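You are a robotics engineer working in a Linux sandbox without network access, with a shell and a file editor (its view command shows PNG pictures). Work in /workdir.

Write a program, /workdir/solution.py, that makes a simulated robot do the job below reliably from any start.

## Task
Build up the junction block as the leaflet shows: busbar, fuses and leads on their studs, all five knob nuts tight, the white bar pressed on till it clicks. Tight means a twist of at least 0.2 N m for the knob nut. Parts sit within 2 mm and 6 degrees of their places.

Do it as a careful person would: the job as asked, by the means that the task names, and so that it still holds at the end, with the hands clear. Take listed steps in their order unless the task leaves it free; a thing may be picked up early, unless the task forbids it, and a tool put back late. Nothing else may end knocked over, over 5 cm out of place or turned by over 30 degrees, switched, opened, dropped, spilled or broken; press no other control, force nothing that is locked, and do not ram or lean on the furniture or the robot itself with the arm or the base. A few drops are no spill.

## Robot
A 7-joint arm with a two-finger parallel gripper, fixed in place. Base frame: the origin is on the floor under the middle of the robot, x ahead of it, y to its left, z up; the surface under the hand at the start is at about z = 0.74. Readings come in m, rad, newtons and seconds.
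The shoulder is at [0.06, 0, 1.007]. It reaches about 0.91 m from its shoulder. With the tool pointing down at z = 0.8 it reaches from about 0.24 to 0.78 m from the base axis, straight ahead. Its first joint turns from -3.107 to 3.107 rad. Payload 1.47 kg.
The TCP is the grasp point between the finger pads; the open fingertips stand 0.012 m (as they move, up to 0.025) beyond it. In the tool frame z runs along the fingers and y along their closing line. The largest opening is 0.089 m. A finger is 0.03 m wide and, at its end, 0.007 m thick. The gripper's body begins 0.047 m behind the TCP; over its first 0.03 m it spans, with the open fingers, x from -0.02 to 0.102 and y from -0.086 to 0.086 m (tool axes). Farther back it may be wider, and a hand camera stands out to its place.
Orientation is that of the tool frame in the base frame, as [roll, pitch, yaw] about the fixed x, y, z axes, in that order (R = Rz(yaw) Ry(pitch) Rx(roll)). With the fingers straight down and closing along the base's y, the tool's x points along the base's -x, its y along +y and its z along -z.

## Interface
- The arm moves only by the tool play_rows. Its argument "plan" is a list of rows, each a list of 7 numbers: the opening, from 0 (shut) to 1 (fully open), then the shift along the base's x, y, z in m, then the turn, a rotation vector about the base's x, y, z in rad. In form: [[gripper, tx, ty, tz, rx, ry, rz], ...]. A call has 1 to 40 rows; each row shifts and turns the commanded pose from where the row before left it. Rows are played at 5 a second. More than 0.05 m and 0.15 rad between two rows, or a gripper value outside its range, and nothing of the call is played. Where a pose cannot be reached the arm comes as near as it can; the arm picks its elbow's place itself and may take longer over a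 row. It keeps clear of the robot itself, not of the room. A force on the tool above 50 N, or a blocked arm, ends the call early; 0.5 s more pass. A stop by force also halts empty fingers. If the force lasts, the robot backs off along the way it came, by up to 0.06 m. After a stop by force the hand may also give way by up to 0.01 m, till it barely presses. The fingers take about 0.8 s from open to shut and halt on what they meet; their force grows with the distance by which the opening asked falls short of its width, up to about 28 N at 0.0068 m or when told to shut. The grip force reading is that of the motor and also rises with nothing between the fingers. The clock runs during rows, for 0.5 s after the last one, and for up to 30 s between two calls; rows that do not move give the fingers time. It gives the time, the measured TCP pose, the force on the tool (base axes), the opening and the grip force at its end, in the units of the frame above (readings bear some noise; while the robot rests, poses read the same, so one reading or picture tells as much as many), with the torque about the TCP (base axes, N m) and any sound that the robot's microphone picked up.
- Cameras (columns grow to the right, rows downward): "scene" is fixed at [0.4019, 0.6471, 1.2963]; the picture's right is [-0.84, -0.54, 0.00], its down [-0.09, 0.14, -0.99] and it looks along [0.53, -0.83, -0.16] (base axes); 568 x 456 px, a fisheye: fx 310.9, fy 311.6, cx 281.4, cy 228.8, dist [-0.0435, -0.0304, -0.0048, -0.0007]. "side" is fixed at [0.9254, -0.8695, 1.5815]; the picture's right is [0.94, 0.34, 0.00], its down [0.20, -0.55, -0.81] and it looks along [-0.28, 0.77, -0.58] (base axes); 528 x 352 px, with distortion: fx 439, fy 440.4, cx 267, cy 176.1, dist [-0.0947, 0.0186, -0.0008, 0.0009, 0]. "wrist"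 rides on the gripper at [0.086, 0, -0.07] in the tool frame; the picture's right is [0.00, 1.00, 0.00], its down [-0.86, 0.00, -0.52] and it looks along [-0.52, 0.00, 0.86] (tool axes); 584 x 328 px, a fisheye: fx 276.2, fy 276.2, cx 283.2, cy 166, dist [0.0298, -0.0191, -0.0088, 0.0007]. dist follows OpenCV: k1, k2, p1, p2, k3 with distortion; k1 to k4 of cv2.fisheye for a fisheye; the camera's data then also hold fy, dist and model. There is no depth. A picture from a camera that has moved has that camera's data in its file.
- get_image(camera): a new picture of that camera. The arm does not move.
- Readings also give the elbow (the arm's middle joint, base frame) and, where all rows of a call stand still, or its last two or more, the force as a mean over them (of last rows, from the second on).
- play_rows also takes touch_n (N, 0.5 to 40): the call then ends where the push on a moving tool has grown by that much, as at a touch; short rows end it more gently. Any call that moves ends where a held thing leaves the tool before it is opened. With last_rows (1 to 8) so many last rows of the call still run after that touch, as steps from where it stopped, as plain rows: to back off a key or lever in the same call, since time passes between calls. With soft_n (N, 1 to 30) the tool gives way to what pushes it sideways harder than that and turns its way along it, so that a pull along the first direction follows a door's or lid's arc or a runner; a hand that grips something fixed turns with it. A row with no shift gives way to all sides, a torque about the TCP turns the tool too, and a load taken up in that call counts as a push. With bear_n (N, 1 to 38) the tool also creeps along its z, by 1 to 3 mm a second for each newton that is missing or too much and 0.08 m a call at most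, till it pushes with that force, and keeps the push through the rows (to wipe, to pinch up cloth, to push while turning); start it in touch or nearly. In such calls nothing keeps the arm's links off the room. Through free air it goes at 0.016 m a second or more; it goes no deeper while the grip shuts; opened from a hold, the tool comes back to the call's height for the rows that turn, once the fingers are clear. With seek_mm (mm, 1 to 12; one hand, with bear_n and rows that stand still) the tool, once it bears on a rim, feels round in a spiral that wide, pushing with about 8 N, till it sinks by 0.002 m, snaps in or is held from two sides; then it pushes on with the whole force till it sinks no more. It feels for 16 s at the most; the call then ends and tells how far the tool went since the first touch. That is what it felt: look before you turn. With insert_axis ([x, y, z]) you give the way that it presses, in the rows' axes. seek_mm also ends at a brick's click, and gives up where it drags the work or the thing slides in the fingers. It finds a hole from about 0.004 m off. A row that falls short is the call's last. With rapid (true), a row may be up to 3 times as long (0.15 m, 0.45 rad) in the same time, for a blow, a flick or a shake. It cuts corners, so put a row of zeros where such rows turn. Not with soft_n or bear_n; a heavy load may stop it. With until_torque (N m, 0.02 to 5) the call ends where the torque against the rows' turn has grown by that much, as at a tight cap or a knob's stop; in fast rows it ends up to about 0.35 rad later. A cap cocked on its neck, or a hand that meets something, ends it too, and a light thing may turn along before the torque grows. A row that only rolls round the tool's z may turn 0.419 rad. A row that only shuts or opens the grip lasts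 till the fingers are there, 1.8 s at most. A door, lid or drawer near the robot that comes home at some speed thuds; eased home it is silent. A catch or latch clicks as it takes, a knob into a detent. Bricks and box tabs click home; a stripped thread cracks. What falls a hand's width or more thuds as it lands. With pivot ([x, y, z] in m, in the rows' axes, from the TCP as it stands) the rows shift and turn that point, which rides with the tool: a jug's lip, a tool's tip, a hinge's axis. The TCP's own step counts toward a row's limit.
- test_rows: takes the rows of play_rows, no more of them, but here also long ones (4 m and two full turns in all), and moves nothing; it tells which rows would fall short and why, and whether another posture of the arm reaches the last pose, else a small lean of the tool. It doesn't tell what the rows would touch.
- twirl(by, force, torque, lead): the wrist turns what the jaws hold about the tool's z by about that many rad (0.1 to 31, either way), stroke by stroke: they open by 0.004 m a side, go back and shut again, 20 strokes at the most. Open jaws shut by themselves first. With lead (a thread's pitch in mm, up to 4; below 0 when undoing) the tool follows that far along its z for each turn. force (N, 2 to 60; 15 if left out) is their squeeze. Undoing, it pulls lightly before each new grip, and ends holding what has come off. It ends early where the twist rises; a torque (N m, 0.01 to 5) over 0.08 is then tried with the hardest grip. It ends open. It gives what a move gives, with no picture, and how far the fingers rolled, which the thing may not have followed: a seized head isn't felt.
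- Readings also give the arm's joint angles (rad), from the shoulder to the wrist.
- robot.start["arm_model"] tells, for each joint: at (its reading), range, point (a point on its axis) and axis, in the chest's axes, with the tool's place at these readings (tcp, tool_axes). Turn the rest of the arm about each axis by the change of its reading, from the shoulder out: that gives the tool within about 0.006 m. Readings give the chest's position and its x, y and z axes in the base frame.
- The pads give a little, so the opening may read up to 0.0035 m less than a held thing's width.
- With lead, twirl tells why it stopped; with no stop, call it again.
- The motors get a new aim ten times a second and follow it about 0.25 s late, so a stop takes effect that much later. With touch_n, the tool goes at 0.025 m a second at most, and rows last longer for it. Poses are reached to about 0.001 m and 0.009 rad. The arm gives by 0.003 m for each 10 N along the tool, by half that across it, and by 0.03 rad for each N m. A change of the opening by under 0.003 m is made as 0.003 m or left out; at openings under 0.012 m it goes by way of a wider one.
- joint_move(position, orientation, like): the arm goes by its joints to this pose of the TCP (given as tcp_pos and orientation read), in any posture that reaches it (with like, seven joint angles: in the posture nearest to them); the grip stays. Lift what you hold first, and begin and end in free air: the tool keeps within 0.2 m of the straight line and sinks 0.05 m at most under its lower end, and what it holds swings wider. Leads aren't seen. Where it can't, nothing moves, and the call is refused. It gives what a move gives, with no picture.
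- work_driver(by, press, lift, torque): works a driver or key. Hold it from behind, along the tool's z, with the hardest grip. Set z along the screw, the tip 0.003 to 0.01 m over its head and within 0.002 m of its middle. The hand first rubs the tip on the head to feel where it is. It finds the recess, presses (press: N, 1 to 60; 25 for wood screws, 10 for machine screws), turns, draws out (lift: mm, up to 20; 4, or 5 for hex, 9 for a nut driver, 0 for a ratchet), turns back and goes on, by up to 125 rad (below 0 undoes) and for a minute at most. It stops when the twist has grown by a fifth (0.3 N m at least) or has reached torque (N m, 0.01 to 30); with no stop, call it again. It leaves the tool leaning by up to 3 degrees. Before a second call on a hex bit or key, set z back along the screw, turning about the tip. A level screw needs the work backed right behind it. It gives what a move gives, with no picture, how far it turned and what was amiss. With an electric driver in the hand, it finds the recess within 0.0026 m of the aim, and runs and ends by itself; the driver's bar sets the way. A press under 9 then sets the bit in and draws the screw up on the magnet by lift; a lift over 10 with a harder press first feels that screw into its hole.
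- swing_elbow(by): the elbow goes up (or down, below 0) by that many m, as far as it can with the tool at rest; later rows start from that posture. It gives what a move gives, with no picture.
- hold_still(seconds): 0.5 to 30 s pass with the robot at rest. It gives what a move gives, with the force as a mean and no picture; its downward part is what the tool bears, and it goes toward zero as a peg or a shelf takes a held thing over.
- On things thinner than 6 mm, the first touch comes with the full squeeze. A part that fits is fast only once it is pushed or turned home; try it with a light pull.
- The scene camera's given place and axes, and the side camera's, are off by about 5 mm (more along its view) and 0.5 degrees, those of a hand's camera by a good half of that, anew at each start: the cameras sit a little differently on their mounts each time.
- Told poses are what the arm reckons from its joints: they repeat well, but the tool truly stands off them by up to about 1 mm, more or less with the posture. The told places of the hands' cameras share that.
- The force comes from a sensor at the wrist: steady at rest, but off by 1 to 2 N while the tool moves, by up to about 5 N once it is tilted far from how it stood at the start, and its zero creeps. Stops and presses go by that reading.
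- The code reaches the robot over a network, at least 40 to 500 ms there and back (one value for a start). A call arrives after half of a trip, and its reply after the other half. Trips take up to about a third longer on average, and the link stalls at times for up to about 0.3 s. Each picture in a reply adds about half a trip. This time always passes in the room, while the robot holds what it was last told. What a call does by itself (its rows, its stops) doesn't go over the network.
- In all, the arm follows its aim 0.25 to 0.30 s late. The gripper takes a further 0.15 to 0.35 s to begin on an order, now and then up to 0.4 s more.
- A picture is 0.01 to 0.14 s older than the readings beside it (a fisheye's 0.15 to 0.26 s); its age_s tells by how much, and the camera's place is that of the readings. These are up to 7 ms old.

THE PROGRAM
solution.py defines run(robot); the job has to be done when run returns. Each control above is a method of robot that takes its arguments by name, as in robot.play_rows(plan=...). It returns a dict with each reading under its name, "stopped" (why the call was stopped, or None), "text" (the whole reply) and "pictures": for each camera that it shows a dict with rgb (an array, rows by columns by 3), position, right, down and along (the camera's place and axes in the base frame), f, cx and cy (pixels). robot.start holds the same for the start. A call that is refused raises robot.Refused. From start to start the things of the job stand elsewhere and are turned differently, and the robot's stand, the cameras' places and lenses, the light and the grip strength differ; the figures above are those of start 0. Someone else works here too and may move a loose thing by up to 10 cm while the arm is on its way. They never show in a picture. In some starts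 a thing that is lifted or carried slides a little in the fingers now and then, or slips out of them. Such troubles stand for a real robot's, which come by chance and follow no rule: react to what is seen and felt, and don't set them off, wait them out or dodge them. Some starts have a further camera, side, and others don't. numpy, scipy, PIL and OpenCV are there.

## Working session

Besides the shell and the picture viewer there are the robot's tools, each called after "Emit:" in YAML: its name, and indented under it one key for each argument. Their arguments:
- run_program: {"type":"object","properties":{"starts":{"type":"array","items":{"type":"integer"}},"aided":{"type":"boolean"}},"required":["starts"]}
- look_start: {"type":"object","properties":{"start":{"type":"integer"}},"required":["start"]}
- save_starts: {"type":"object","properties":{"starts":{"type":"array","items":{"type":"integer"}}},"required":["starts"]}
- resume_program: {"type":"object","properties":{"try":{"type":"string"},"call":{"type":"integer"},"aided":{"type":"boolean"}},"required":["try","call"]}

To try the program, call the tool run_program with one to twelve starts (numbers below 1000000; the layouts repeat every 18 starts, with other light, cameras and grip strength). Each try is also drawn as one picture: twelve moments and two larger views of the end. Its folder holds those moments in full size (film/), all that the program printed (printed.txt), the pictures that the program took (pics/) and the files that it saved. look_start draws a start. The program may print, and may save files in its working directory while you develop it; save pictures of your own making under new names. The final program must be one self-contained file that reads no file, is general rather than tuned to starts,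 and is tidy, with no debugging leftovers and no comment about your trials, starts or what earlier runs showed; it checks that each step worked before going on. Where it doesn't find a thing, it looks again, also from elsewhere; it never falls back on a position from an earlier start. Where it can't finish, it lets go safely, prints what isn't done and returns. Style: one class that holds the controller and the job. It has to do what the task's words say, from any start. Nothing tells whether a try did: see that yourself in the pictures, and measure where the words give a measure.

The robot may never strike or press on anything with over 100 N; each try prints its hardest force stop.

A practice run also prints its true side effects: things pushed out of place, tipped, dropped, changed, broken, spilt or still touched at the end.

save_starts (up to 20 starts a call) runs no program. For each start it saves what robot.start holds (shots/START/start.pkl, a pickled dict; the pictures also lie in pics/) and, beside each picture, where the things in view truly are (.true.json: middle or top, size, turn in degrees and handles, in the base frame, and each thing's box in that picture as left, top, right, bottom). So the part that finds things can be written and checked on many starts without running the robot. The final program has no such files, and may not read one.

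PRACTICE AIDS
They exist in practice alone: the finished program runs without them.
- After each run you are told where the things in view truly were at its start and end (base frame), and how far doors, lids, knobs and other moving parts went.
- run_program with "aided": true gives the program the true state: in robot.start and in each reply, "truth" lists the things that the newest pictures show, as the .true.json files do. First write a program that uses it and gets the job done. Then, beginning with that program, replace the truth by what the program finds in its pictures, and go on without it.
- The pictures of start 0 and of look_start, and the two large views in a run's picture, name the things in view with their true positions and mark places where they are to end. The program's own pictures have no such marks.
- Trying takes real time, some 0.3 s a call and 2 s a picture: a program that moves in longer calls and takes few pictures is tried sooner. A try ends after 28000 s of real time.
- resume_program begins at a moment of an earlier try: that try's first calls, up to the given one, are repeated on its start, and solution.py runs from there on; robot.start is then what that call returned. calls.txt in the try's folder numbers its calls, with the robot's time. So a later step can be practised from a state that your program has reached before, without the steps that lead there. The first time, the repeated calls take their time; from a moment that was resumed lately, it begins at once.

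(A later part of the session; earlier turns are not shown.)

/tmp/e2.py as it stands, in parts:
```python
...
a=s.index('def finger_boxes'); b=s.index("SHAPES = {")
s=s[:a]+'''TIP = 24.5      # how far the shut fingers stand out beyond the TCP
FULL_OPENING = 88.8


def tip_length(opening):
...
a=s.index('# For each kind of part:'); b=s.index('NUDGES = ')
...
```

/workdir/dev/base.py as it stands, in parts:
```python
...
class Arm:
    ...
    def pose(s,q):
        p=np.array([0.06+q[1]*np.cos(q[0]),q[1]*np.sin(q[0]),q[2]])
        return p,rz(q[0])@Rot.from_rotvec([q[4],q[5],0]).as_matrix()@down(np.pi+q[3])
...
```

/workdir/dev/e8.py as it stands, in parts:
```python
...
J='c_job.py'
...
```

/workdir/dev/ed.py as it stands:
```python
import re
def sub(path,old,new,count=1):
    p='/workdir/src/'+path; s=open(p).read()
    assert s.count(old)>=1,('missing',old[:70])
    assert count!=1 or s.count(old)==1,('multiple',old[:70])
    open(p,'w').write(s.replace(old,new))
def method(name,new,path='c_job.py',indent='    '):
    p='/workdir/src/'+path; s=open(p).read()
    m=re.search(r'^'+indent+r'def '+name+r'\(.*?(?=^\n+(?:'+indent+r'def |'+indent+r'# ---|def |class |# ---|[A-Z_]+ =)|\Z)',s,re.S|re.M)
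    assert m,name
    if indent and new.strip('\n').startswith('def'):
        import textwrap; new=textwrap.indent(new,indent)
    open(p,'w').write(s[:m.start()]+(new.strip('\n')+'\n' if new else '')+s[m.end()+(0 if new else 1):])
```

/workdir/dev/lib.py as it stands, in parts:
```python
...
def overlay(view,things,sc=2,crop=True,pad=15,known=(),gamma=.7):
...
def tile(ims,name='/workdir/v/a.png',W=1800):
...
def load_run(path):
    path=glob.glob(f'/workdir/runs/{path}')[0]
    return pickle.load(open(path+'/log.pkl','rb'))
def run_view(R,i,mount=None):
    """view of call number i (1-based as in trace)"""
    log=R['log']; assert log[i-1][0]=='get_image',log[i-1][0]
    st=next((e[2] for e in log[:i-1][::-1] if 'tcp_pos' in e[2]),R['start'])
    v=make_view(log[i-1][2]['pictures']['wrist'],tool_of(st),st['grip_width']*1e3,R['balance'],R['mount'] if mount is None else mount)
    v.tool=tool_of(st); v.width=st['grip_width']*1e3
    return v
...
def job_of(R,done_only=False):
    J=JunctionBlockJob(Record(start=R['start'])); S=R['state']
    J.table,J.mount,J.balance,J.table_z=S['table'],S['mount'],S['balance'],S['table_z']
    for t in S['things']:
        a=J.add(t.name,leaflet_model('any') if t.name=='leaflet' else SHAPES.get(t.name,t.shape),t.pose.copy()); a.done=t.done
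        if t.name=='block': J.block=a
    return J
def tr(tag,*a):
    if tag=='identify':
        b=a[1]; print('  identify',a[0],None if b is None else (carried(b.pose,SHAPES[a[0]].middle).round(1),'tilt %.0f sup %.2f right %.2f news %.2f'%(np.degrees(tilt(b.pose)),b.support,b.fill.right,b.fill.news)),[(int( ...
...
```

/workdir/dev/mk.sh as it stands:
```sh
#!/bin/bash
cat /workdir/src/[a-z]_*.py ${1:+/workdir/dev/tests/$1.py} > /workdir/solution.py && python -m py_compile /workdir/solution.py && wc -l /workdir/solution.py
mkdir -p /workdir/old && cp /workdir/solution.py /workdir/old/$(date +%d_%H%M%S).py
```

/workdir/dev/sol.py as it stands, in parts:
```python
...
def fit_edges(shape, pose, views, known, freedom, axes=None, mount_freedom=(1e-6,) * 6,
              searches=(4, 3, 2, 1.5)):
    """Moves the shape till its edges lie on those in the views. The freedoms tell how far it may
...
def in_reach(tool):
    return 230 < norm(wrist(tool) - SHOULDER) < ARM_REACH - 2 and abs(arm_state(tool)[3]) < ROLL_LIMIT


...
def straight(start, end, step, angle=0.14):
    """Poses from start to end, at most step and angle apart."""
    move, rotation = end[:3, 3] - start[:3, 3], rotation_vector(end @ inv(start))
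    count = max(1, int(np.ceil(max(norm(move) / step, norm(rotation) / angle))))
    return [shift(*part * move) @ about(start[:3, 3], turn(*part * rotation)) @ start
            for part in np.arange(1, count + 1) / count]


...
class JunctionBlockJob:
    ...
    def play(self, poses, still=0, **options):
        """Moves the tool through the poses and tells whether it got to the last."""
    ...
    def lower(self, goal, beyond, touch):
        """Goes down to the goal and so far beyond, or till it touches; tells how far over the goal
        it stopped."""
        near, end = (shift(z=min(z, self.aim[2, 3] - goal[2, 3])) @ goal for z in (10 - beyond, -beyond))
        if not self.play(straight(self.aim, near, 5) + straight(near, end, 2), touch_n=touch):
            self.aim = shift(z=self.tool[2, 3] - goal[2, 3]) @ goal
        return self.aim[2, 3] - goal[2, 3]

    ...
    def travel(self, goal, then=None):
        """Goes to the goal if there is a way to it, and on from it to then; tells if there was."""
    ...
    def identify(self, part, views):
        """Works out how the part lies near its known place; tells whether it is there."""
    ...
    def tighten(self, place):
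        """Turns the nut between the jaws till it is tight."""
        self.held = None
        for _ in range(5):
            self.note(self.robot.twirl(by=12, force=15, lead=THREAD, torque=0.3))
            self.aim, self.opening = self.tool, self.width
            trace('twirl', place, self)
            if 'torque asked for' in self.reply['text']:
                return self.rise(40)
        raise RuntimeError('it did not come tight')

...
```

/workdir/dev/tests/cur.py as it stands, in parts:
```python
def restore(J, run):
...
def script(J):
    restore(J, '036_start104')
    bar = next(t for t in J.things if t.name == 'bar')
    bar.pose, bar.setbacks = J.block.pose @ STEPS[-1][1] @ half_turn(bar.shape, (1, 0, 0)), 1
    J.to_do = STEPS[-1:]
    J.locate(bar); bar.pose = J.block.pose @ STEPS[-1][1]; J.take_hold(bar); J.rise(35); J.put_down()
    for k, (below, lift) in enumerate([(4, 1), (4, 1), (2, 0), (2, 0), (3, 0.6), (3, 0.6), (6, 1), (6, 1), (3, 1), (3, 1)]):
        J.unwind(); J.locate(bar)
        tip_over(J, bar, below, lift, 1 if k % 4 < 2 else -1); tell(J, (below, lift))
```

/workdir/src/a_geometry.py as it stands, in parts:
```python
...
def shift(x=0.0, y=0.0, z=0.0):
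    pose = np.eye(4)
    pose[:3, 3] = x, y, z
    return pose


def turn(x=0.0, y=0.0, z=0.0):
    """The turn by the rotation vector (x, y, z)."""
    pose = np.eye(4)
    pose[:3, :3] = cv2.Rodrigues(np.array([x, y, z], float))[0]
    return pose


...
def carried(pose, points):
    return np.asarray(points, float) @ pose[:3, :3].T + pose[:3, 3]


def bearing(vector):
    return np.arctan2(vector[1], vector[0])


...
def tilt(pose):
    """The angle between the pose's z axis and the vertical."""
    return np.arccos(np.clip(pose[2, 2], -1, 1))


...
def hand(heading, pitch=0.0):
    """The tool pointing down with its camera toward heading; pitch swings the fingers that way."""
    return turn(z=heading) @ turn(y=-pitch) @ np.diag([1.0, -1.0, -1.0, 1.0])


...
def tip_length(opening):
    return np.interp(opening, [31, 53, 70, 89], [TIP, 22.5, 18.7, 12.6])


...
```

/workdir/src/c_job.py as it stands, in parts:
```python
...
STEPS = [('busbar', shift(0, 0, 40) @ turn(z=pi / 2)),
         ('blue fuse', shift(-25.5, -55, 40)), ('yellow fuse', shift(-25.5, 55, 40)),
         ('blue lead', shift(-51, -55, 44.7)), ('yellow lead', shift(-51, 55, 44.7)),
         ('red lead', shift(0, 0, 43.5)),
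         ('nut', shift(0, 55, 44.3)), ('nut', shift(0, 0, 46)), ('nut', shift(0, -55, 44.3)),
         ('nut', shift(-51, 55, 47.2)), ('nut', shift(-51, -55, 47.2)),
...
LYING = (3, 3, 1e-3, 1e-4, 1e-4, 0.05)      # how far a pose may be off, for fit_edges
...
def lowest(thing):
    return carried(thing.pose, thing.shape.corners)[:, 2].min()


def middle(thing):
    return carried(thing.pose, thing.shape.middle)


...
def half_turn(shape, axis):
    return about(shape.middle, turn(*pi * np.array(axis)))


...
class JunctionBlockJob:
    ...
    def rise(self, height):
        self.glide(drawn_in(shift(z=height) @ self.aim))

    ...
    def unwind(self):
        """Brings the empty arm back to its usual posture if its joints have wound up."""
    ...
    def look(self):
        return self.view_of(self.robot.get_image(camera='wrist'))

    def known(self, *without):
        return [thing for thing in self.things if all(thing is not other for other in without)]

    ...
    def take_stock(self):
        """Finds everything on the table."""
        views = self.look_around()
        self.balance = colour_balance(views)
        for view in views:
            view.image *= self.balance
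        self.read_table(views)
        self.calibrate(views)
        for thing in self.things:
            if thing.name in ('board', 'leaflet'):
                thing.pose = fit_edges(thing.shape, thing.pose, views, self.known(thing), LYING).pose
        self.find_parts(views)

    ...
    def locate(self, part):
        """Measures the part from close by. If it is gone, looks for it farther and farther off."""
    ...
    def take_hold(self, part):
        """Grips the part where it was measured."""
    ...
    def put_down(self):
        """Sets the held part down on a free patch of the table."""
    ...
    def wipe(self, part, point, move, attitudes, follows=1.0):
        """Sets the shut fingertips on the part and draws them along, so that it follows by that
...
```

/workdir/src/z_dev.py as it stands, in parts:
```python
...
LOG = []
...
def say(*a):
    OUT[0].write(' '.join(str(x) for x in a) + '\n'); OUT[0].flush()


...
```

```bash
cd /workdir; cat > /tmp/e13.py <<'E'
import sys; sys.path.insert(0,'/workdir/dev')
from ed import *
sub('c_job.py','''            if thing.name in ('board', 'leaflet'):
                thing.pose = fit_edges(thing.shape, thing.pose, views, self.known(thing), LYING).pose
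''','''            fits = [fit_edges(thing.shape, thing.pose @ turn(z=yaw), views, self.known(thing), LYING)
                    for yaw in {'board': (0, pi), 'leaflet': (0,)}.get(thing.name, ())]
            thing.pose = max(fits, key=lambda fit: fit.support).pose if fits else thing.pose
''')
E
python /tmp/e13.py
cat dev/tests/common.txt > dev/tests/cur.py; cat >> dev/tests/cur.py <<'E'


def tell(J, tag):
    J.look(); t = [x for x in LOG[-1][2]['truth'] if 'clamp' in x['name']]
    say(len(LOG), 'TELL', tag, t and (t[0]['centre'], t[0]['tilt']))


def tip_over(self, bar, overlap, length, sign):
    heading = bearing(bar.pose[:, 0])
    frame = shift(*middle(bar)[:2], lowest(bar)) @ turn(z=heading)
    _, half, height = carried(inv(frame) @ bar.pose, bar.shape.corners).max(0)
    point = carried(frame, (0, sign * (half + 7 - overlap), height))
    return self.wipe(bar, point, sign * length * frame[:3, 1], [hand(heading), hand(heading + pi)])


def script(J):
    restore(J, '036_start104')
    bar = next(t for t in J.things if t.name == 'bar')
    bar.pose, bar.setbacks = J.block.pose @ STEPS[-1][1] @ half_turn(bar.shape, (1, 0, 0)), 1
    J.to_do = STEPS[-1:]
    J.locate(bar); bar.pose = J.block.pose @ STEPS[-1][1]; J.take_hold(bar); J.rise(35); J.put_down()
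    for k, (overlap, length) in enumerate([(3, 15), (3, 15), (4, 15), (4, 15), (5, 15), (5, 15), (2, 15), (2, 15), (4, 20), (4, 20), (7, 20), (7, 20)]):
        J.unwind(); J.locate(bar)
        try: r = tip_over(J, bar, overlap, length, 1 if k % 4 < 2 else -1)
        except RuntimeError as e: r = e; J.rise(35)
        tell(J, (overlap, length, r))
E
head -12 dev/tests/cur.py; dev/mk.sh cur
```

```text
def restore(J, run):
    S = pickle.load(open(f'/workdir/runs/{run}/log.pkl', 'rb'))['state']
    J.table, J.mount, J.balance, J.table_z = S['table'], S['mount'], S['balance'], S['table_z']
    for t in S['things']:
        a = J.add(t.name, leaflet_model('any') if t.name == 'leaflet' else SHAPES.get(t.name, t.shape), t.pose); a.done = t.done
        if t.name == 'block': J.block = a
    J.opening = J.width


def upset(J, part, hold, lean):
1695 /workdir/solution.py
```

Emit:
resume_program:
  try: "036_start104"
  call: 590
  aided: true

```text
start 104: the program ran to its end; ended at 1658 s after 215 calls; force stops 0; side effects: none; picture: runs/042_start104/film.png
truly, at the start (base frame, m): copper busbar middle [0.511, -0.028, 0.759], turned -95.0 degrees; yellow strip fuse middle [0.601, 0.08, 0.747], turned -151.0 degrees; blue strip fuse middle [0.411, -0.201, 0.747], turned -149.0 degrees; red battery lead middle [0.456, 0.48, 0.746], turned -89.0 degrees; yellow battery lead middle [0.393, 0.391, 0.746], turned -93.0 degrees; blue battery lead middle [0.601, 0.546, 0.746], turned -73.0 degrees; knob nut middle [0.703, 0.006, 0.754], turned 44.0 degrees; knob nut middle [0.643, 0.312, 0.754], turned 70.0 degrees; knob nut middle [0.626, 0.188, 0.754], turned 62.0 degrees; knob nut middle [0.361, -0.116, 0.754], turned -154.0 degrees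; knob nut middle [0.497, 0.072, 0.762], turned 151.0 degrees; white clamp bar middle [0.369, 0.653, 0.747], turned 10.0 degrees
truly, at the end (base frame, m): copper busbar middle [0.546, 0.25, 0.781], turned 90.0 degrees; yellow strip fuse middle [0.52, 0.305, 0.787], turned -89.0 degrees; blue strip fuse middle [0.52, 0.194, 0.787], turned -90.0 degrees; red battery lead middle [0.458, 0.25, 0.789], turned -90.0 degrees; yellow battery lead middle [0.432, 0.305, 0.791], turned -90.0 degrees; blue battery lead middle [0.432, 0.195, 0.791], turned -90.0 degrees; knob nut middle [0.495, 0.305, 0.801], turned -51.0 degrees; knob nut middle [0.545, 0.25, 0.8], turned 94.0 degrees; knob nut middle [0.545, 0.305, 0.798], turned 157.0 degrees; knob nut middle [0.495, 0.195, 0.801], turned -66.0 degrees; knob nut middle [0.545, 0.195, 0.798], turned -112.0 degrees; white clamp bar middle [0.401, 0.452, 0.748], turned 173.0 degrees; leaflet middle [0.802, 0.263, 0.873], turned -90.0 degrees
```

```bash
cd /workdir; grep -E "TELL|wipe|identify|Trace|!!" runs/042_start104/trace.txt | cut -c1-220
```

```text
#9 t=1310 identify bar at [409.8 249.5 806. ] yaw 90 tilt 0.0 list 0 sup 0.66 right 0.99 news 0.89 [(0, 2.65), (1, 2.55), (90, 2.36)] TRUE [0.2 0.5 0. ] tilt 180
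#31 t=1348 identify bar at [398.7 445.1 747. ] yaw 175 tilt 0.0 list 0 sup 0.56 right 0.96 news 0.94 [(0, 2.53), (89, 2.44)] TRUE [  11.3 -195.1   59. ] tilt 180
#34 t=1354 wipe -5.0 F=[ 0.2 -0.4 -0.2] Tz=0.01 w=0.0
36 TELL (3, 15, RuntimeError('it was not felt where it was seen')) ([0.399, 0.448, 0.747], 180)
#45 t=1366 identify bar at [399.  447.5 747. ] yaw 175 tilt 0.0 list 0 sup 0.72 right 0.97 news 0.95 [(0, 2.69), (90, 2.49)] TRUE [0.  0.5 0. ] tilt 180
#48 t=1378 wipe -0.5 F=[-0.4 -0.2 -0.7] Tz=0.01 w=0.0
#49 t=1381 wiped [ -0.18 -15.59 -14.3 ] F=[-1.7 -2.7  6.2] Tz=0.04 w=0.0
52 TELL (3, 15, True) ([0.399, 0.442, 0.748], 90)
#61 t=1394 identify bar at [399.3 441.2 748. ] yaw 175 tilt 90.0 list 90 sup 0.61 right 0.96 news 0.93 [(89, 2.57), (0, 2.07)] TRUE [-0.3  0.8 -0. ] tilt 90
#64 t=1406 wipe -0.4 F=[ 0.1 -0.4  0. ] Tz=0.01 w=0.0
#65 t=1409 wiped [  0.87  14.99 -16.3 ] F=[-2.  -3.9  6.9] Tz=0.04 w=0.0
68 TELL (4, 15, True) []
#77 t=1422 identify bar at [398.9 438.9 747. ] yaw 173 tilt 0.0 list 0 sup 0.56 right 0.97 news 0.94 [(0, 2.53), (89, 2.33)] TRUE [0.1 3.1 1. ] tilt 90
#81 t=1434 wipe -0.4 F=[0.1 0.  0.6] Tz=0.01 w=0.0
#82 t=1436 wiped [  2.52  14.49 -14.3 ] F=[-1.4 -4.2  7.2] Tz=0.02 w=0.0
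85 TELL (4, 15, True) ([0.398, 0.429, 0.747], 180)
#94 t=1450 identify bar at [397.6 428.6 747. ] yaw 174 tilt 0.0 list 0 sup 0.69 right 0.97 news 0.95 [(0, 2.66), (90, 2.34)] TRUE [0.4 0.4 0. ] tilt 180
#97 t=1460 wipe -0.4 F=[ 0.1 -0.6 -0.1] Tz=0.01 w=0.0
#98 t=1464 wiped [ -2.38 -14.16 -14.1 ] F=[-0.3 -0.3  0.4] Tz=0.01 w=0.0
100 TELL (5, 15, True) ([0.398, 0.43, 0.747], 180)
#109 t=1475 identify bar at [397.6 429.1 747. ] yaw 174 tilt 0.0 list 0 sup 0.56 right 0.95 news 0.92 [(0, 2.52), (90, 2.43)] TRUE [0.4 0.9 0. ] tilt 180
#112 t=1486 wipe -0.2 F=[ 0.  -0.9  0.1] Tz=0.01 w=0.0
#113 t=1490 wiped [ -3.13 -14.54 -14.2 ] F=[-1.2 -1.   3.4] Tz=-0.01 w=0.0
116 TELL (5, 15, True) ([0.399, 0.431, 0.747], 180)
#125 t=1503 identify bar at [398.8 430.6 747. ] yaw 174 tilt 0.0 list 0 sup 0.70 right 0.95 news 0.92 [(0, 2.65), (90, 2.42)] TRUE [0.2 0.4 0. ] tilt 180
#128 t=1514 wipe -1.2 F=[ 0.1 -0.5 -0.5] Tz=0.01 w=0.0
#129 t=1517 wiped [  1.15  15.71 -14.3 ] F=[-1.5 -4.4  6.9] Tz=0.02 w=0.0
132 TELL (2, 15, True) ([0.399, 0.434, 0.748], 90)
#141 t=1530 identify bar at [399.2 434.  748. ] yaw 174 tilt 90.0 list 90 sup 0.60 right 0.97 news 0.95 [(90, 2.57), (0, 2.16)] TRUE [-0.2  0.   0. ] tilt 90
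#144 t=1541 wipe -1.2 F=[-0.5  0.1 -0.4] Tz=0.00 w=0.0
#145 t=1544 wiped [  1.38  16.11 -16.3 ] F=[-2.  -3.   5.7] Tz=-0.01 w=0.0
148 TELL (2, 15, True) ([0.399, 0.437, 0.747], 0)
#157 t=1557 identify bar at [398.4 436.7 747. ] yaw 174 tilt 0.0 list -0 sup 0.63 right 0.96 news 0.94 [(0, 2.58), (89, 2.39)] TRUE [ 0.6  0.3 -0. ] tilt 0
#161 t=1568 wipe -0.3 F=[-0.4 -0.6 -0.1] Tz=0.00 w=0.0
#162 t=1572 wiped [ -2.65 -15.74 -14.2 ] F=[-2.2  2.8  5.3] Tz=-0.01 w=0.0
166 TELL (4, 20, True) ([0.399, 0.44, 0.747], 0)
#175 t=1586 identify bar at [398.6 439.5 747. ] yaw 173 tilt 0.0 list -0 sup 0.69 right 0.94 news 0.92 [(0, 2.66), (90, 2.4)] TRUE [ 0.4  0.5 -0. ] tilt 0
#178 t=1597 wipe -0.3 F=[-0.2  0.   0.3] Tz=0.00 w=0.0
#179 t=1600 wiped [ -2.67 -16.99 -14.3 ] F=[-0.6  2.8  5.1] Tz=-0.04 w=0.0
182 TELL (4, 20, True) ([0.399, 0.444, 0.747], 0)
#192 t=1615 identify bar at [398.3 443.5 747. ] yaw 172 tilt 0.0 list -0 sup 0.68 right 0.94 news 0.91 [(0, 2.63), (90, 2.4)] TRUE [ 0.7  0.5 -0. ] tilt 0
#195 t=1626 wipe -0.3 F=[-0.3  0.   0.3] Tz=0.01 w=0.0
#196 t=1629 wiped [  3.75  19.11 -14.2 ] F=[-1.7 -4.1  6.6] Tz=0.03 w=0.0
199 TELL (7, 20, True) ([0.398, 0.44, 0.747], 0)
#208 t=1642 identify bar at [398.3 439.1 747. ] yaw 172 tilt 0.0 list 0 sup 0.69 right 0.97 news 0.95 [(0, 2.66), (90, 2.35)] TRUE [-0.3  0.9  0. ] tilt 0
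#211 t=1652 wipe -0.4 F=[-0.6  0.2  0.1] Tz=0.00 w=0.0
#212 t=1656 wiped [ 2.73 19.72 -6.1 ] F=[-0.6 -1.4  3.2] Tz=0.01 w=0.0
214 TELL (7, 20, True) ([0.401, 0.452, 0.748], 90)
```

```bash
cd /workdir; cat > dev/t53.py <<'E'
import sys; sys.path.insert(0,'/workdir/dev')
from lib import *
R=load_run(sys.argv[1]); n=int(sys.argv[2]); name=sys.argv[3]; ims=[]
J=job_of(R); part=[t for t in J.things if t.name==name][0]
idx=[i+1 for i,e in enumerate(R['log'][:n]) if e[0]=='get_image'][-3:]
V=[run_view(R,i) for i in idx]
part.pose=[t[3] for t in R['trace'] if t[0]==n and t[1]=='identify'][0]; part.setbacks=1
got=[]
def tr2(tag,*a): got.extend(a[2]); tr(tag,*a)
sol.trace=tr2
J.identify(part,V)
for f in sorted(got,key=lambda f:-f.merit)[:3]:
    print(carried(f.pose,part.shape.middle),np.degrees(tilt(f.pose)),f.support,f.fill.right,f.fill.score,f.merit)
    ims+=[overlay(v,[Record(shape=part.shape,pose=f.pose)],sc=2) for v in V]
tile(ims)
E
python dev/t53.py 042_start104 77 bar
```

```text
  identify bar (array([398.9, 438.9, 747. ]), 'tilt 0 sup 0.56 right 0.97 news 0.94') [(0, 740, 0.56, 2.53), (89, 748, 0.39, 2.35)]
[398.88 438.89 747.  ] 7.963470424127018e-05 0.564528899445764 0.9667788 0.43284147634342013 2.530056232964663
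[398.98 438.57 748.  ] 89.9999899788502 0.39287259311459827 0.981046 0.42308966799354075 2.3501655827739265
```

View /workdir/v/a.png

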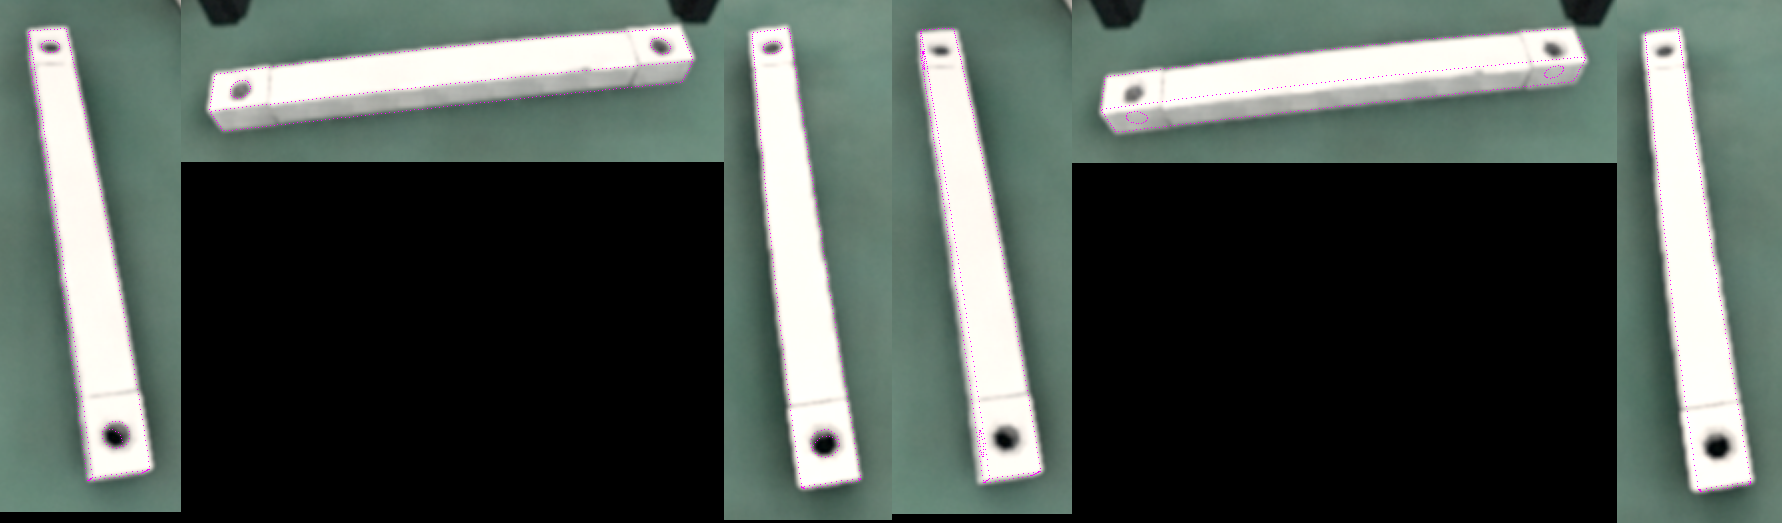

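```bash
cd /workdir; cat dev/tests/common.txt > dev/tests/cur.py; cat >> dev/tests/cur.py <<'E'


def tip_over(self, bar, opening, overlap, bias, sign):
    heading = bearing(bar.pose[:, 0]) + (sign < 0) * pi
    frame = shift(*middle(bar)[:2], lowest(bar)) @ turn(z=heading)
    _, half, height = carried(inv(frame) @ bar.pose, bar.shape.corners).max(0)
    edge = opening / 2 if opening else -7
    touch = np.array([0, -overlap, height])
    for roll in (0, pi):
        tool = frame @ shift(0, half - edge, tip_length(opening)) @ shift(*touch) @ hand(roll)
        self.opening = opening
        if in_reach(tool) and self.travel(shift(z=30) @ tool, tool):
            short = self.lower(tool, 3, 1.5)
            path = [carried(turn(x=-a), touch) - touch + (0, bias * a, -0.7) for a in np.linspace(0, 1.2, 13)]
            path += [path[-1] + (0, 6, 0)]
            start = self.aim
            ok = self.play([shift(*frame[:3, :3] @ p) @ start for p in path], touch_n=15)
            self.rise(35)
            return round(short, 1), ok


def script(J):
    restore(J, '036_start104')
    bar = next(t for t in J.things if t.name == 'bar')
    bar.pose, bar.setbacks = J.block.pose @ STEPS[-1][1] @ half_turn(bar.shape, (1, 0, 0)), 1
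    J.to_do = STEPS[-1:]
    J.locate(bar); bar.pose = J.block.pose @ STEPS[-1][1]; J.take_hold(bar); J.rise(35); J.put_down()
    J.locate(bar); home = middle(bar)
    for opening, overlap, bias in product((0, 40), (3, 4.5), (-3, 0, 2)):
        for rep in range(3):
            before, was = middle(bar), round(tilt(bar.pose) / (pi / 2)) % 2
            across = turn(z=bearing(bar.pose[:, 0]))[:3, 1]
            sign = 1 if (home - before) @ across > 0 else -1
            try: r = tip_over(J, bar, opening, overlap, bias, sign)
            except RuntimeError as e: r = e; J.rise(35)
            J.unwind(); J.locate(bar)
            now = round(tilt(bar.pose) / (pi / 2)) % 2
            say('TELL', opening, overlap, bias, r, 'side' if was else 'flat', 'TIPPED' if was != now else '-', round(sign * (middle(bar) - before) @ across, 1))
E
dev/mk.sh cur
```

```text
1707 /workdir/solution.py
```

Emit:
resume_program:
  try: "036_start104"
  call: 590
  aided: true

```text
start 104: the program ran to its end; ended at 2276 s after 539 calls; force stops 0; side effects: none; picture: runs/043_start104/film.png
truly, at the start (base frame, m): copper busbar middle [0.511, -0.028, 0.759], turned -95.0 degrees; yellow strip fuse middle [0.601, 0.08, 0.747], turned -151.0 degrees; blue strip fuse middle [0.411, -0.201, 0.747], turned -149.0 degrees; red battery lead middle [0.456, 0.48, 0.746], turned -89.0 degrees; yellow battery lead middle [0.393, 0.391, 0.746], turned -93.0 degrees; blue battery lead middle [0.601, 0.546, 0.746], turned -73.0 degrees; knob nut middle [0.703, 0.006, 0.754], turned 44.0 degrees; knob nut middle [0.643, 0.312, 0.754], turned 70.0 degrees; knob nut middle [0.626, 0.188, 0.754], turned 62.0 degrees; knob nut middle [0.361, -0.116, 0.754], turned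 -154.0 degrees; knob nut middle [0.497, 0.072, 0.762], turned 151.0 degrees; white clamp bar middle [0.369, 0.653, 0.747], turned 10.0 degrees
truly, at the end (base frame, m): copper busbar middle [0.546, 0.25, 0.781], turned 90.0 degrees; yellow strip fuse middle [0.52, 0.305, 0.787], turned -89.0 degrees; blue strip fuse middle [0.52, 0.194, 0.787], turned -90.0 degrees; red battery lead middle [0.458, 0.25, 0.789], turned -90.0 degrees; yellow battery lead middle [0.432, 0.305, 0.791], turned -90.0 degrees; blue battery lead middle [0.432, 0.195, 0.791], turned -90.0 degrees; knob nut middle [0.495, 0.305, 0.801], turned -51.0 degrees; knob nut middle [0.545, 0.25, 0.8], turned 94.0 degrees; knob nut middle [0.545, 0.305, 0.798], turned 157.0 degrees; knob nut middle [0.495, 0.195, 0.801], turned -66.0 degrees; knob nut middle [0.545, 0.195, 0.798], turned -112.0 degrees; white clamp bar middle [0.399, 0.446, 0.748], turned 177.0 degrees; leaflet middle [0.802, 0.263, 0.873], turned -90.0 degrees
```

```bash
cd /workdir; grep -E "TELL|Trace|!!|Error" runs/043_start104/trace.txt | cut -c1-220
```

```text
TELL 0 3 -3 (np.float64(-0.2), True) flat - 0.9
TELL 0 3 -3 (np.float64(-3.0), True) flat - -2.5
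TELL 0 3 -3 (np.float64(-3.0), True) flat - -2.4
TELL 0 3 0 (np.float64(-0.7), True) flat - -0.2
TELL 0 3 0 (np.float64(-0.7), True) flat - -2.3
TELL 0 3 0 (np.float64(-3.0), True) flat - -2.0
TELL 0 3 2 (np.float64(-3.0), True) flat - -1.7
TELL 0 3 2 (np.float64(-3.0), True) flat - -1.7
TELL 0 3 2 (np.float64(-1.3), True) flat - -1.8
TELL 0 4.5 -3 (np.float64(-0.3), True) flat - 0.1
TELL 0 4.5 -3 (np.float64(-0.5), True) flat - -0.0
TELL 0 4.5 -3 (np.float64(-0.2), True) flat - -1.1
TELL 0 4.5 0 (np.float64(-0.3), True) flat - 0.7
TELL 0 4.5 0 (np.float64(-0.4), True) flat - 0.7
TELL 0 4.5 0 (np.float64(-0.3), True) flat - 0.0
TELL 0 4.5 2 (np.float64(-0.3), True) flat - 1.0
TELL 0 4.5 2 (np.float64(-0.5), True) flat - 0.1
TELL 0 4.5 2 (np.float64(-0.3), True) flat - 0.6
TELL 40 3 -3 (np.float64(0.2), True) flat - -0.1
TELL 40 3 -3 (np.float64(0.2), True) flat TIPPED 8.7
TELL 40 3 -3 (np.float64(0.4), True) side - 0.9
TELL 40 3 0 (np.float64(0.2), True) side - 1.6
TELL 40 3 0 (np.float64(0.2), True) side - 1.0
TELL 40 3 0 (np.float64(0.3), True) side - 1.5
TELL 40 3 2 (np.float64(0.5), True) side - -0.1
TELL 40 3 2 (np.float64(0.3), True) side - -2.1
TELL 40 3 2 (np.float64(0.6), True) side - 0.4
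TELL 40 4.5 -3 (np.float64(0.2), True) side - 0.1
TELL 40 4.5 -3 (np.float64(0.4), True) side - -0.2
TELL 40 4.5 -3 (np.float64(0.4), True) side - 0.2
TELL 40 4.5 0 (np.float64(0.5), True) side - 0.6
TELL 40 4.5 0 (np.float64(0.4), True) side - 0.4
TELL 40 4.5 0 (np.float64(0.4), True) side - 0.1
TELL 40 4.5 2 (np.float64(0.4), True) side - 0.5
TELL 40 4.5 2 (np.float64(0.3), True) side - -0.1
TELL 40 4.5 2 (np.float64(0.4), True) side - 1.1
```

```bash
cd /workdir; python - <<'E'
s=open('dev/tests/cur.py').read()
a=s.index("            path = [carried(turn(x=-a)"); b=s.index("            self.rise(35)\n            return round")
s=s[:a]+'''            mode, length = bias
            start = self.aim
            at = lambda y, z: shift(*frame[:3, :3] @ (0, y, z)) @ start
            if mode == 'bear':
                ok = self.play(straight(start, at(length, 0), 1.5), still=2, bear_n=6); self.aim = self.tool
            elif mode == 'slow':
                ok = self.play(straight(start, at(length, 0), 0.7), still=2, bear_n=6); self.aim = self.tool
            else:
                ok = self.play([at(0, -1)] + straight(at(0, -1), at(length, -2.5), 1.5) + straight(at(length, -2.5), at(length + 2, -11), 1.5), still=1, touch_n=20)
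'''+s[b:]
s=s.replace("product((0, 40), (3, 4.5), (-3, 0, 2))","product((40,), (2, 3.5), (('bear', 8), ('bear', 12), ('bear', 16), ('slow', 10), ('path', 3), ('path', 6)))")
open('dev/tests/cur.py','w').write(s)
E
dev/mk.sh cur
```

```text
1712 /workdir/solution.py
```

Emit:
resume_program:
  try: "036_start104"
  call: 590
  aided: true

```text
start 104: the program ran to its end; ended at 2283 s after 563 calls; force stops 0; side effects: none; picture: runs/044_start104/film.png
truly, at the start (base frame, m): copper busbar middle [0.511, -0.028, 0.759], turned -95.0 degrees; yellow strip fuse middle [0.601, 0.08, 0.747], turned -151.0 degrees; blue strip fuse middle [0.411, -0.201, 0.747], turned -149.0 degrees; red battery lead middle [0.456, 0.48, 0.746], turned -89.0 degrees; yellow battery lead middle [0.393, 0.391, 0.746], turned -93.0 degrees; blue battery lead middle [0.601, 0.546, 0.746], turned -73.0 degrees; knob nut middle [0.703, 0.006, 0.754], turned 44.0 degrees; knob nut middle [0.643, 0.312, 0.754], turned 70.0 degrees; knob nut middle [0.626, 0.188, 0.754], turned 62.0 degrees; knob nut middle [0.361, -0.116, 0.754], turned -154.0 degrees; knob nut middle [0.497, 0.072, 0.762], turned 151.0 degrees; white clamp bar middle [0.369, 0.653, 0.747], turned 10.0 degrees
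truly, at the end (base frame, m): copper busbar middle [0.546, 0.25, 0.781], turned 90.0 degrees; yellow strip fuse middle [0.52, 0.305, 0.787], turned -89.0 degrees; blue strip fuse middle [0.52, 0.194, 0.787], turned -90.0 degrees; red battery lead middle [0.458, 0.25, 0.789], turned -90.0 degrees; yellow battery lead middle [0.432, 0.305, 0.791], turned -90.0 degrees; blue battery lead middle [0.432, 0.195, 0.791], turned -90.0 degrees; knob nut middle [0.495, 0.305, 0.801], turned -51.0 degrees; knob nut middle [0.545, 0.25, 0.8], turned 94.0 degrees; knob nut middle [0.545, 0.305, 0.798], turned 157.0 degrees; knob nut middle [0.495, 0.195, 0.801], turned -66.0 degrees; knob nut middle [0.545, 0.195, 0.798], turned -112.0 degrees; white clamp bar middle [0.405, 0.478, 0.747], turned 174.0 degrees; leaflet middle [0.802, 0.263, 0.873], turned -90.0 degrees
```

```bash
cd /workdir; grep -E "TELL|Trace|!!|Error" runs/044_start104/trace.txt | cut -c1-220
```

```text
TELL 40 2 ('bear', 8) (np.float64(0.3), True) flat TIPPED 3.2
TELL 40 2 ('bear', 8) (np.float64(0.0), True) side - -1.7
TELL 40 2 ('bear', 8) (np.float64(-0.2), True) side - -1.7
TELL 40 2 ('bear', 12) (np.float64(0.2), True) side - -0.8
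TELL 40 2 ('bear', 12) (np.float64(0.1), True) side - -1.3
TELL 40 2 ('bear', 12) (np.float64(-0.4), True) side - -0.5
TELL 40 2 ('bear', 16) (np.float64(0.1), True) side - -1.7
TELL 40 2 ('bear', 16) (np.float64(0.0), True) side - -1.4
TELL 40 2 ('bear', 16) (np.float64(22.9), True) side - -0.1
TELL 40 2 ('slow', 10) (np.float64(0.1), True) side - -0.2
TELL 40 2 ('slow', 10) (np.float64(0.2), True) side - -0.1
TELL 40 2 ('slow', 10) (np.float64(-3.0), True) side - -2.3
TELL 40 2 ('path', 3) (np.float64(-3.0), True) side - -0.6
TELL 40 2 ('path', 3) (np.float64(-0.1), True) side - -1.7
TELL 40 2 ('path', 3) (np.float64(-0.7), True) side - -0.4
TELL 40 2 ('path', 6) (np.float64(-3.0), True) side - -1.7
TELL 40 2 ('path', 6) (np.float64(-1.2), True) side - -1.3
TELL 40 2 ('path', 6) (np.float64(-3.0), True) side - -1.6
TELL 40 3.5 ('bear', 8) (np.float64(0.3), True) side - 1.1
TELL 40 3.5 ('bear', 8) (np.float64(0.3), True) side - 0.0
TELL 40 3.5 ('bear', 8) (np.float64(0.3), True) side - 0.8
TELL 40 3.5 ('bear', 12) (np.float64(0.4), True) side - -0.3
TELL 40 3.5 ('bear', 12) (np.float64(0.1), True) side - -0.2
TELL 40 3.5 ('bear', 12) (np.float64(0.0), True) side - 0.1
TELL 40 3.5 ('bear', 16) (np.float64(0.3), True) side - 0.3
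TELL 40 3.5 ('bear', 16) (np.float64(-0.1), True) side - 0.5
TELL 40 3.5 ('bear', 16) (np.float64(-0.1), True) side - 1.0
TELL 40 3.5 ('slow', 10) (np.float64(0.2), True) side - 0.8
TELL 40 3.5 ('slow', 10) (np.float64(0.3), True) side - -0.8
TELL 40 3.5 ('slow', 10) (np.float64(0.5), True) side - -0.2
TELL 40 3.5 ('path', 3) (np.float64(0.4), True) side - -8.8
TELL 40 3.5 ('path', 3) (np.float64(0.4), True) side - -9.7
TELL 40 3.5 ('path', 3) (np.float64(0.1), True) side - -6.7
TELL 40 3.5 ('path', 6) (np.float64(0.3), True) side TIPPED 3.5
TELL 40 3.5 ('path', 6) (np.float64(0.2), True) flat TIPPED 5.1
TELL 40 3.5 ('path', 6) (np.float64(0.1), True) side TIPPED 3.0
```

```bash
cd /workdir; python - <<'E'
s=open('dev/tests/cur.py').read()
s=s.replace("in product((40,), (2, 3.5), (('bear', 8), ('bear', 12), ('bear', 16), ('slow', 10), ('path', 3), ('path', 6)))","in [(40, o, ('path', o + f)) for o, f in ((3.5, 2.5), (3.5, 4), (4.5, 2.5), (4.5, 4), (4.5, 5.5), (6, 4))]").replace("range(3)","range(5)")
open('dev/tests/cur.py','w').write(s)
E
dev/mk.sh cur
```

```text
1712 /workdir/solution.py
```

Emit:
resume_program:
  try: "036_start104"
  call: 590
  aided: true

```text
start 104: the program ran to its end; ended at 2031 s after 453 calls; force stops 0; side effects: none; picture: runs/045_start104/film.png
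truly, at the start (base frame, m): copper busbar middle [0.511, -0.028, 0.759], turned -95.0 degrees; yellow strip fuse middle [0.601, 0.08, 0.747], turned -151.0 degrees; blue strip fuse middle [0.411, -0.201, 0.747], turned -149.0 degrees; red battery lead middle [0.456, 0.48, 0.746], turned -89.0 degrees; yellow battery lead middle [0.393, 0.391, 0.746], turned -93.0 degrees; blue battery lead middle [0.601, 0.546, 0.746], turned -73.0 degrees; knob nut middle [0.703, 0.006, 0.754], turned 44.0 degrees; knob nut middle [0.643, 0.312, 0.754], turned 70.0 degrees; knob nut middle [0.626, 0.188, 0.754], turned 62.0 degrees; knob nut middle [0.361, -0.116, 0.754], turned -154.0 degrees; knob nut middle [0.497, 0.072, 0.762], turned 151.0 degrees; white clamp bar middle [0.369, 0.653, 0.747], turned 10.0 degrees
truly, at the end (base frame, m): copper busbar middle [0.546, 0.25, 0.781], turned 90.0 degrees; yellow strip fuse middle [0.52, 0.305, 0.787], turned -89.0 degrees; blue strip fuse middle [0.52, 0.194, 0.787], turned -90.0 degrees; red battery lead middle [0.458, 0.25, 0.789], turned -90.0 degrees; yellow battery lead middle [0.432, 0.305, 0.791], turned -90.0 degrees; blue battery lead middle [0.432, 0.195, 0.791], turned -90.0 degrees; knob nut middle [0.495, 0.305, 0.801], turned -51.0 degrees; knob nut middle [0.545, 0.25, 0.8], turned 94.0 degrees; knob nut middle [0.545, 0.305, 0.798], turned 157.0 degrees; knob nut middle [0.495, 0.195, 0.801], turned -66.0 degrees; knob nut middle [0.545, 0.195, 0.798], turned -112.0 degrees; white clamp bar middle [0.386, 0.448, 0.748], turned 174.0 degrees
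```

```bash
cd /workdir; grep -E "TELL|Trace|!!|Error" runs/045_start104/trace.txt | cut -c1-220
```

```text
TELL 40 3.5 ('path', 6.0) (np.float64(0.5), True) flat TIPPED 3.1
TELL 40 3.5 ('path', 6.0) (np.float64(0.3), True) side TIPPED 2.5
TELL 40 3.5 ('path', 6.0) (np.float64(0.1), True) flat TIPPED 4.3
TELL 40 3.5 ('path', 6.0) (np.float64(0.6), True) side TIPPED 0.2
TELL 40 3.5 ('path', 6.0) (np.float64(0.3), True) flat TIPPED 4.0
TELL 40 3.5 ('path', 7.5) (np.float64(0.2), True) side TIPPED 3.1
TELL 40 3.5 ('path', 7.5) (np.float64(0.3), True) flat TIPPED 5.0
TELL 40 3.5 ('path', 7.5) (np.float64(0.3), True) side TIPPED 3.7
TELL 40 3.5 ('path', 7.5) (np.float64(0.5), True) flat TIPPED 4.5
TELL 40 3.5 ('path', 7.5) (np.float64(0.2), True) side TIPPED 4.4
TELL 40 4.5 ('path', 7.0) (np.float64(0.7), True) flat TIPPED 2.0
TELL 40 4.5 ('path', 7.0) (np.float64(0.2), True) side TIPPED 2.3
TELL 40 4.5 ('path', 7.0) (np.float64(0.5), True) flat TIPPED 2.3
TELL 40 4.5 ('path', 7.0) (np.float64(0.6), True) side TIPPED 2.2
TELL 40 4.5 ('path', 7.0) (np.float64(0.1), True) flat TIPPED 2.7
TELL 40 4.5 ('path', 8.5) (np.float64(0.0), True) side TIPPED 4.4
TELL 40 4.5 ('path', 8.5) (np.float64(0.3), True) flat TIPPED 4.9
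TELL 40 4.5 ('path', 8.5) (np.float64(0.4), True) side TIPPED 3.1
TELL 40 4.5 ('path', 8.5) (np.float64(0.3), True) flat TIPPED 4.2
TELL 40 4.5 ('path', 8.5) (np.float64(0.5), True) side TIPPED 3.9
TELL 40 4.5 ('path', 10.0) (np.float64(0.5), True) flat TIPPED 6.3
TELL 40 4.5 ('path', 10.0) (np.float64(0.3), True) side TIPPED 5.3
TELL 40 4.5 ('path', 10.0) (np.float64(0.6), True) flat TIPPED 6.2
TELL 40 4.5 ('path', 10.0) (np.float64(0.2), True) side TIPPED 4.4
TELL 40 4.5 ('path', 10.0) (np.float64(15.3), True) flat - 0.1
TELL 40 6 ('path', 10) (np.float64(0.5), True) flat TIPPED 5.2
TELL 40 6 ('path', 10) (np.float64(0.7), True) side TIPPED 1.5
TELL 40 6 ('path', 10) (np.float64(0.6), True) flat - -1.3
TELL 40 6 ('path', 10) (np.float64(0.3), True) flat - -0.2
TELL 40 6 ('path', 10) (np.float64(0.1), True) flat TIPPED 4.1
```

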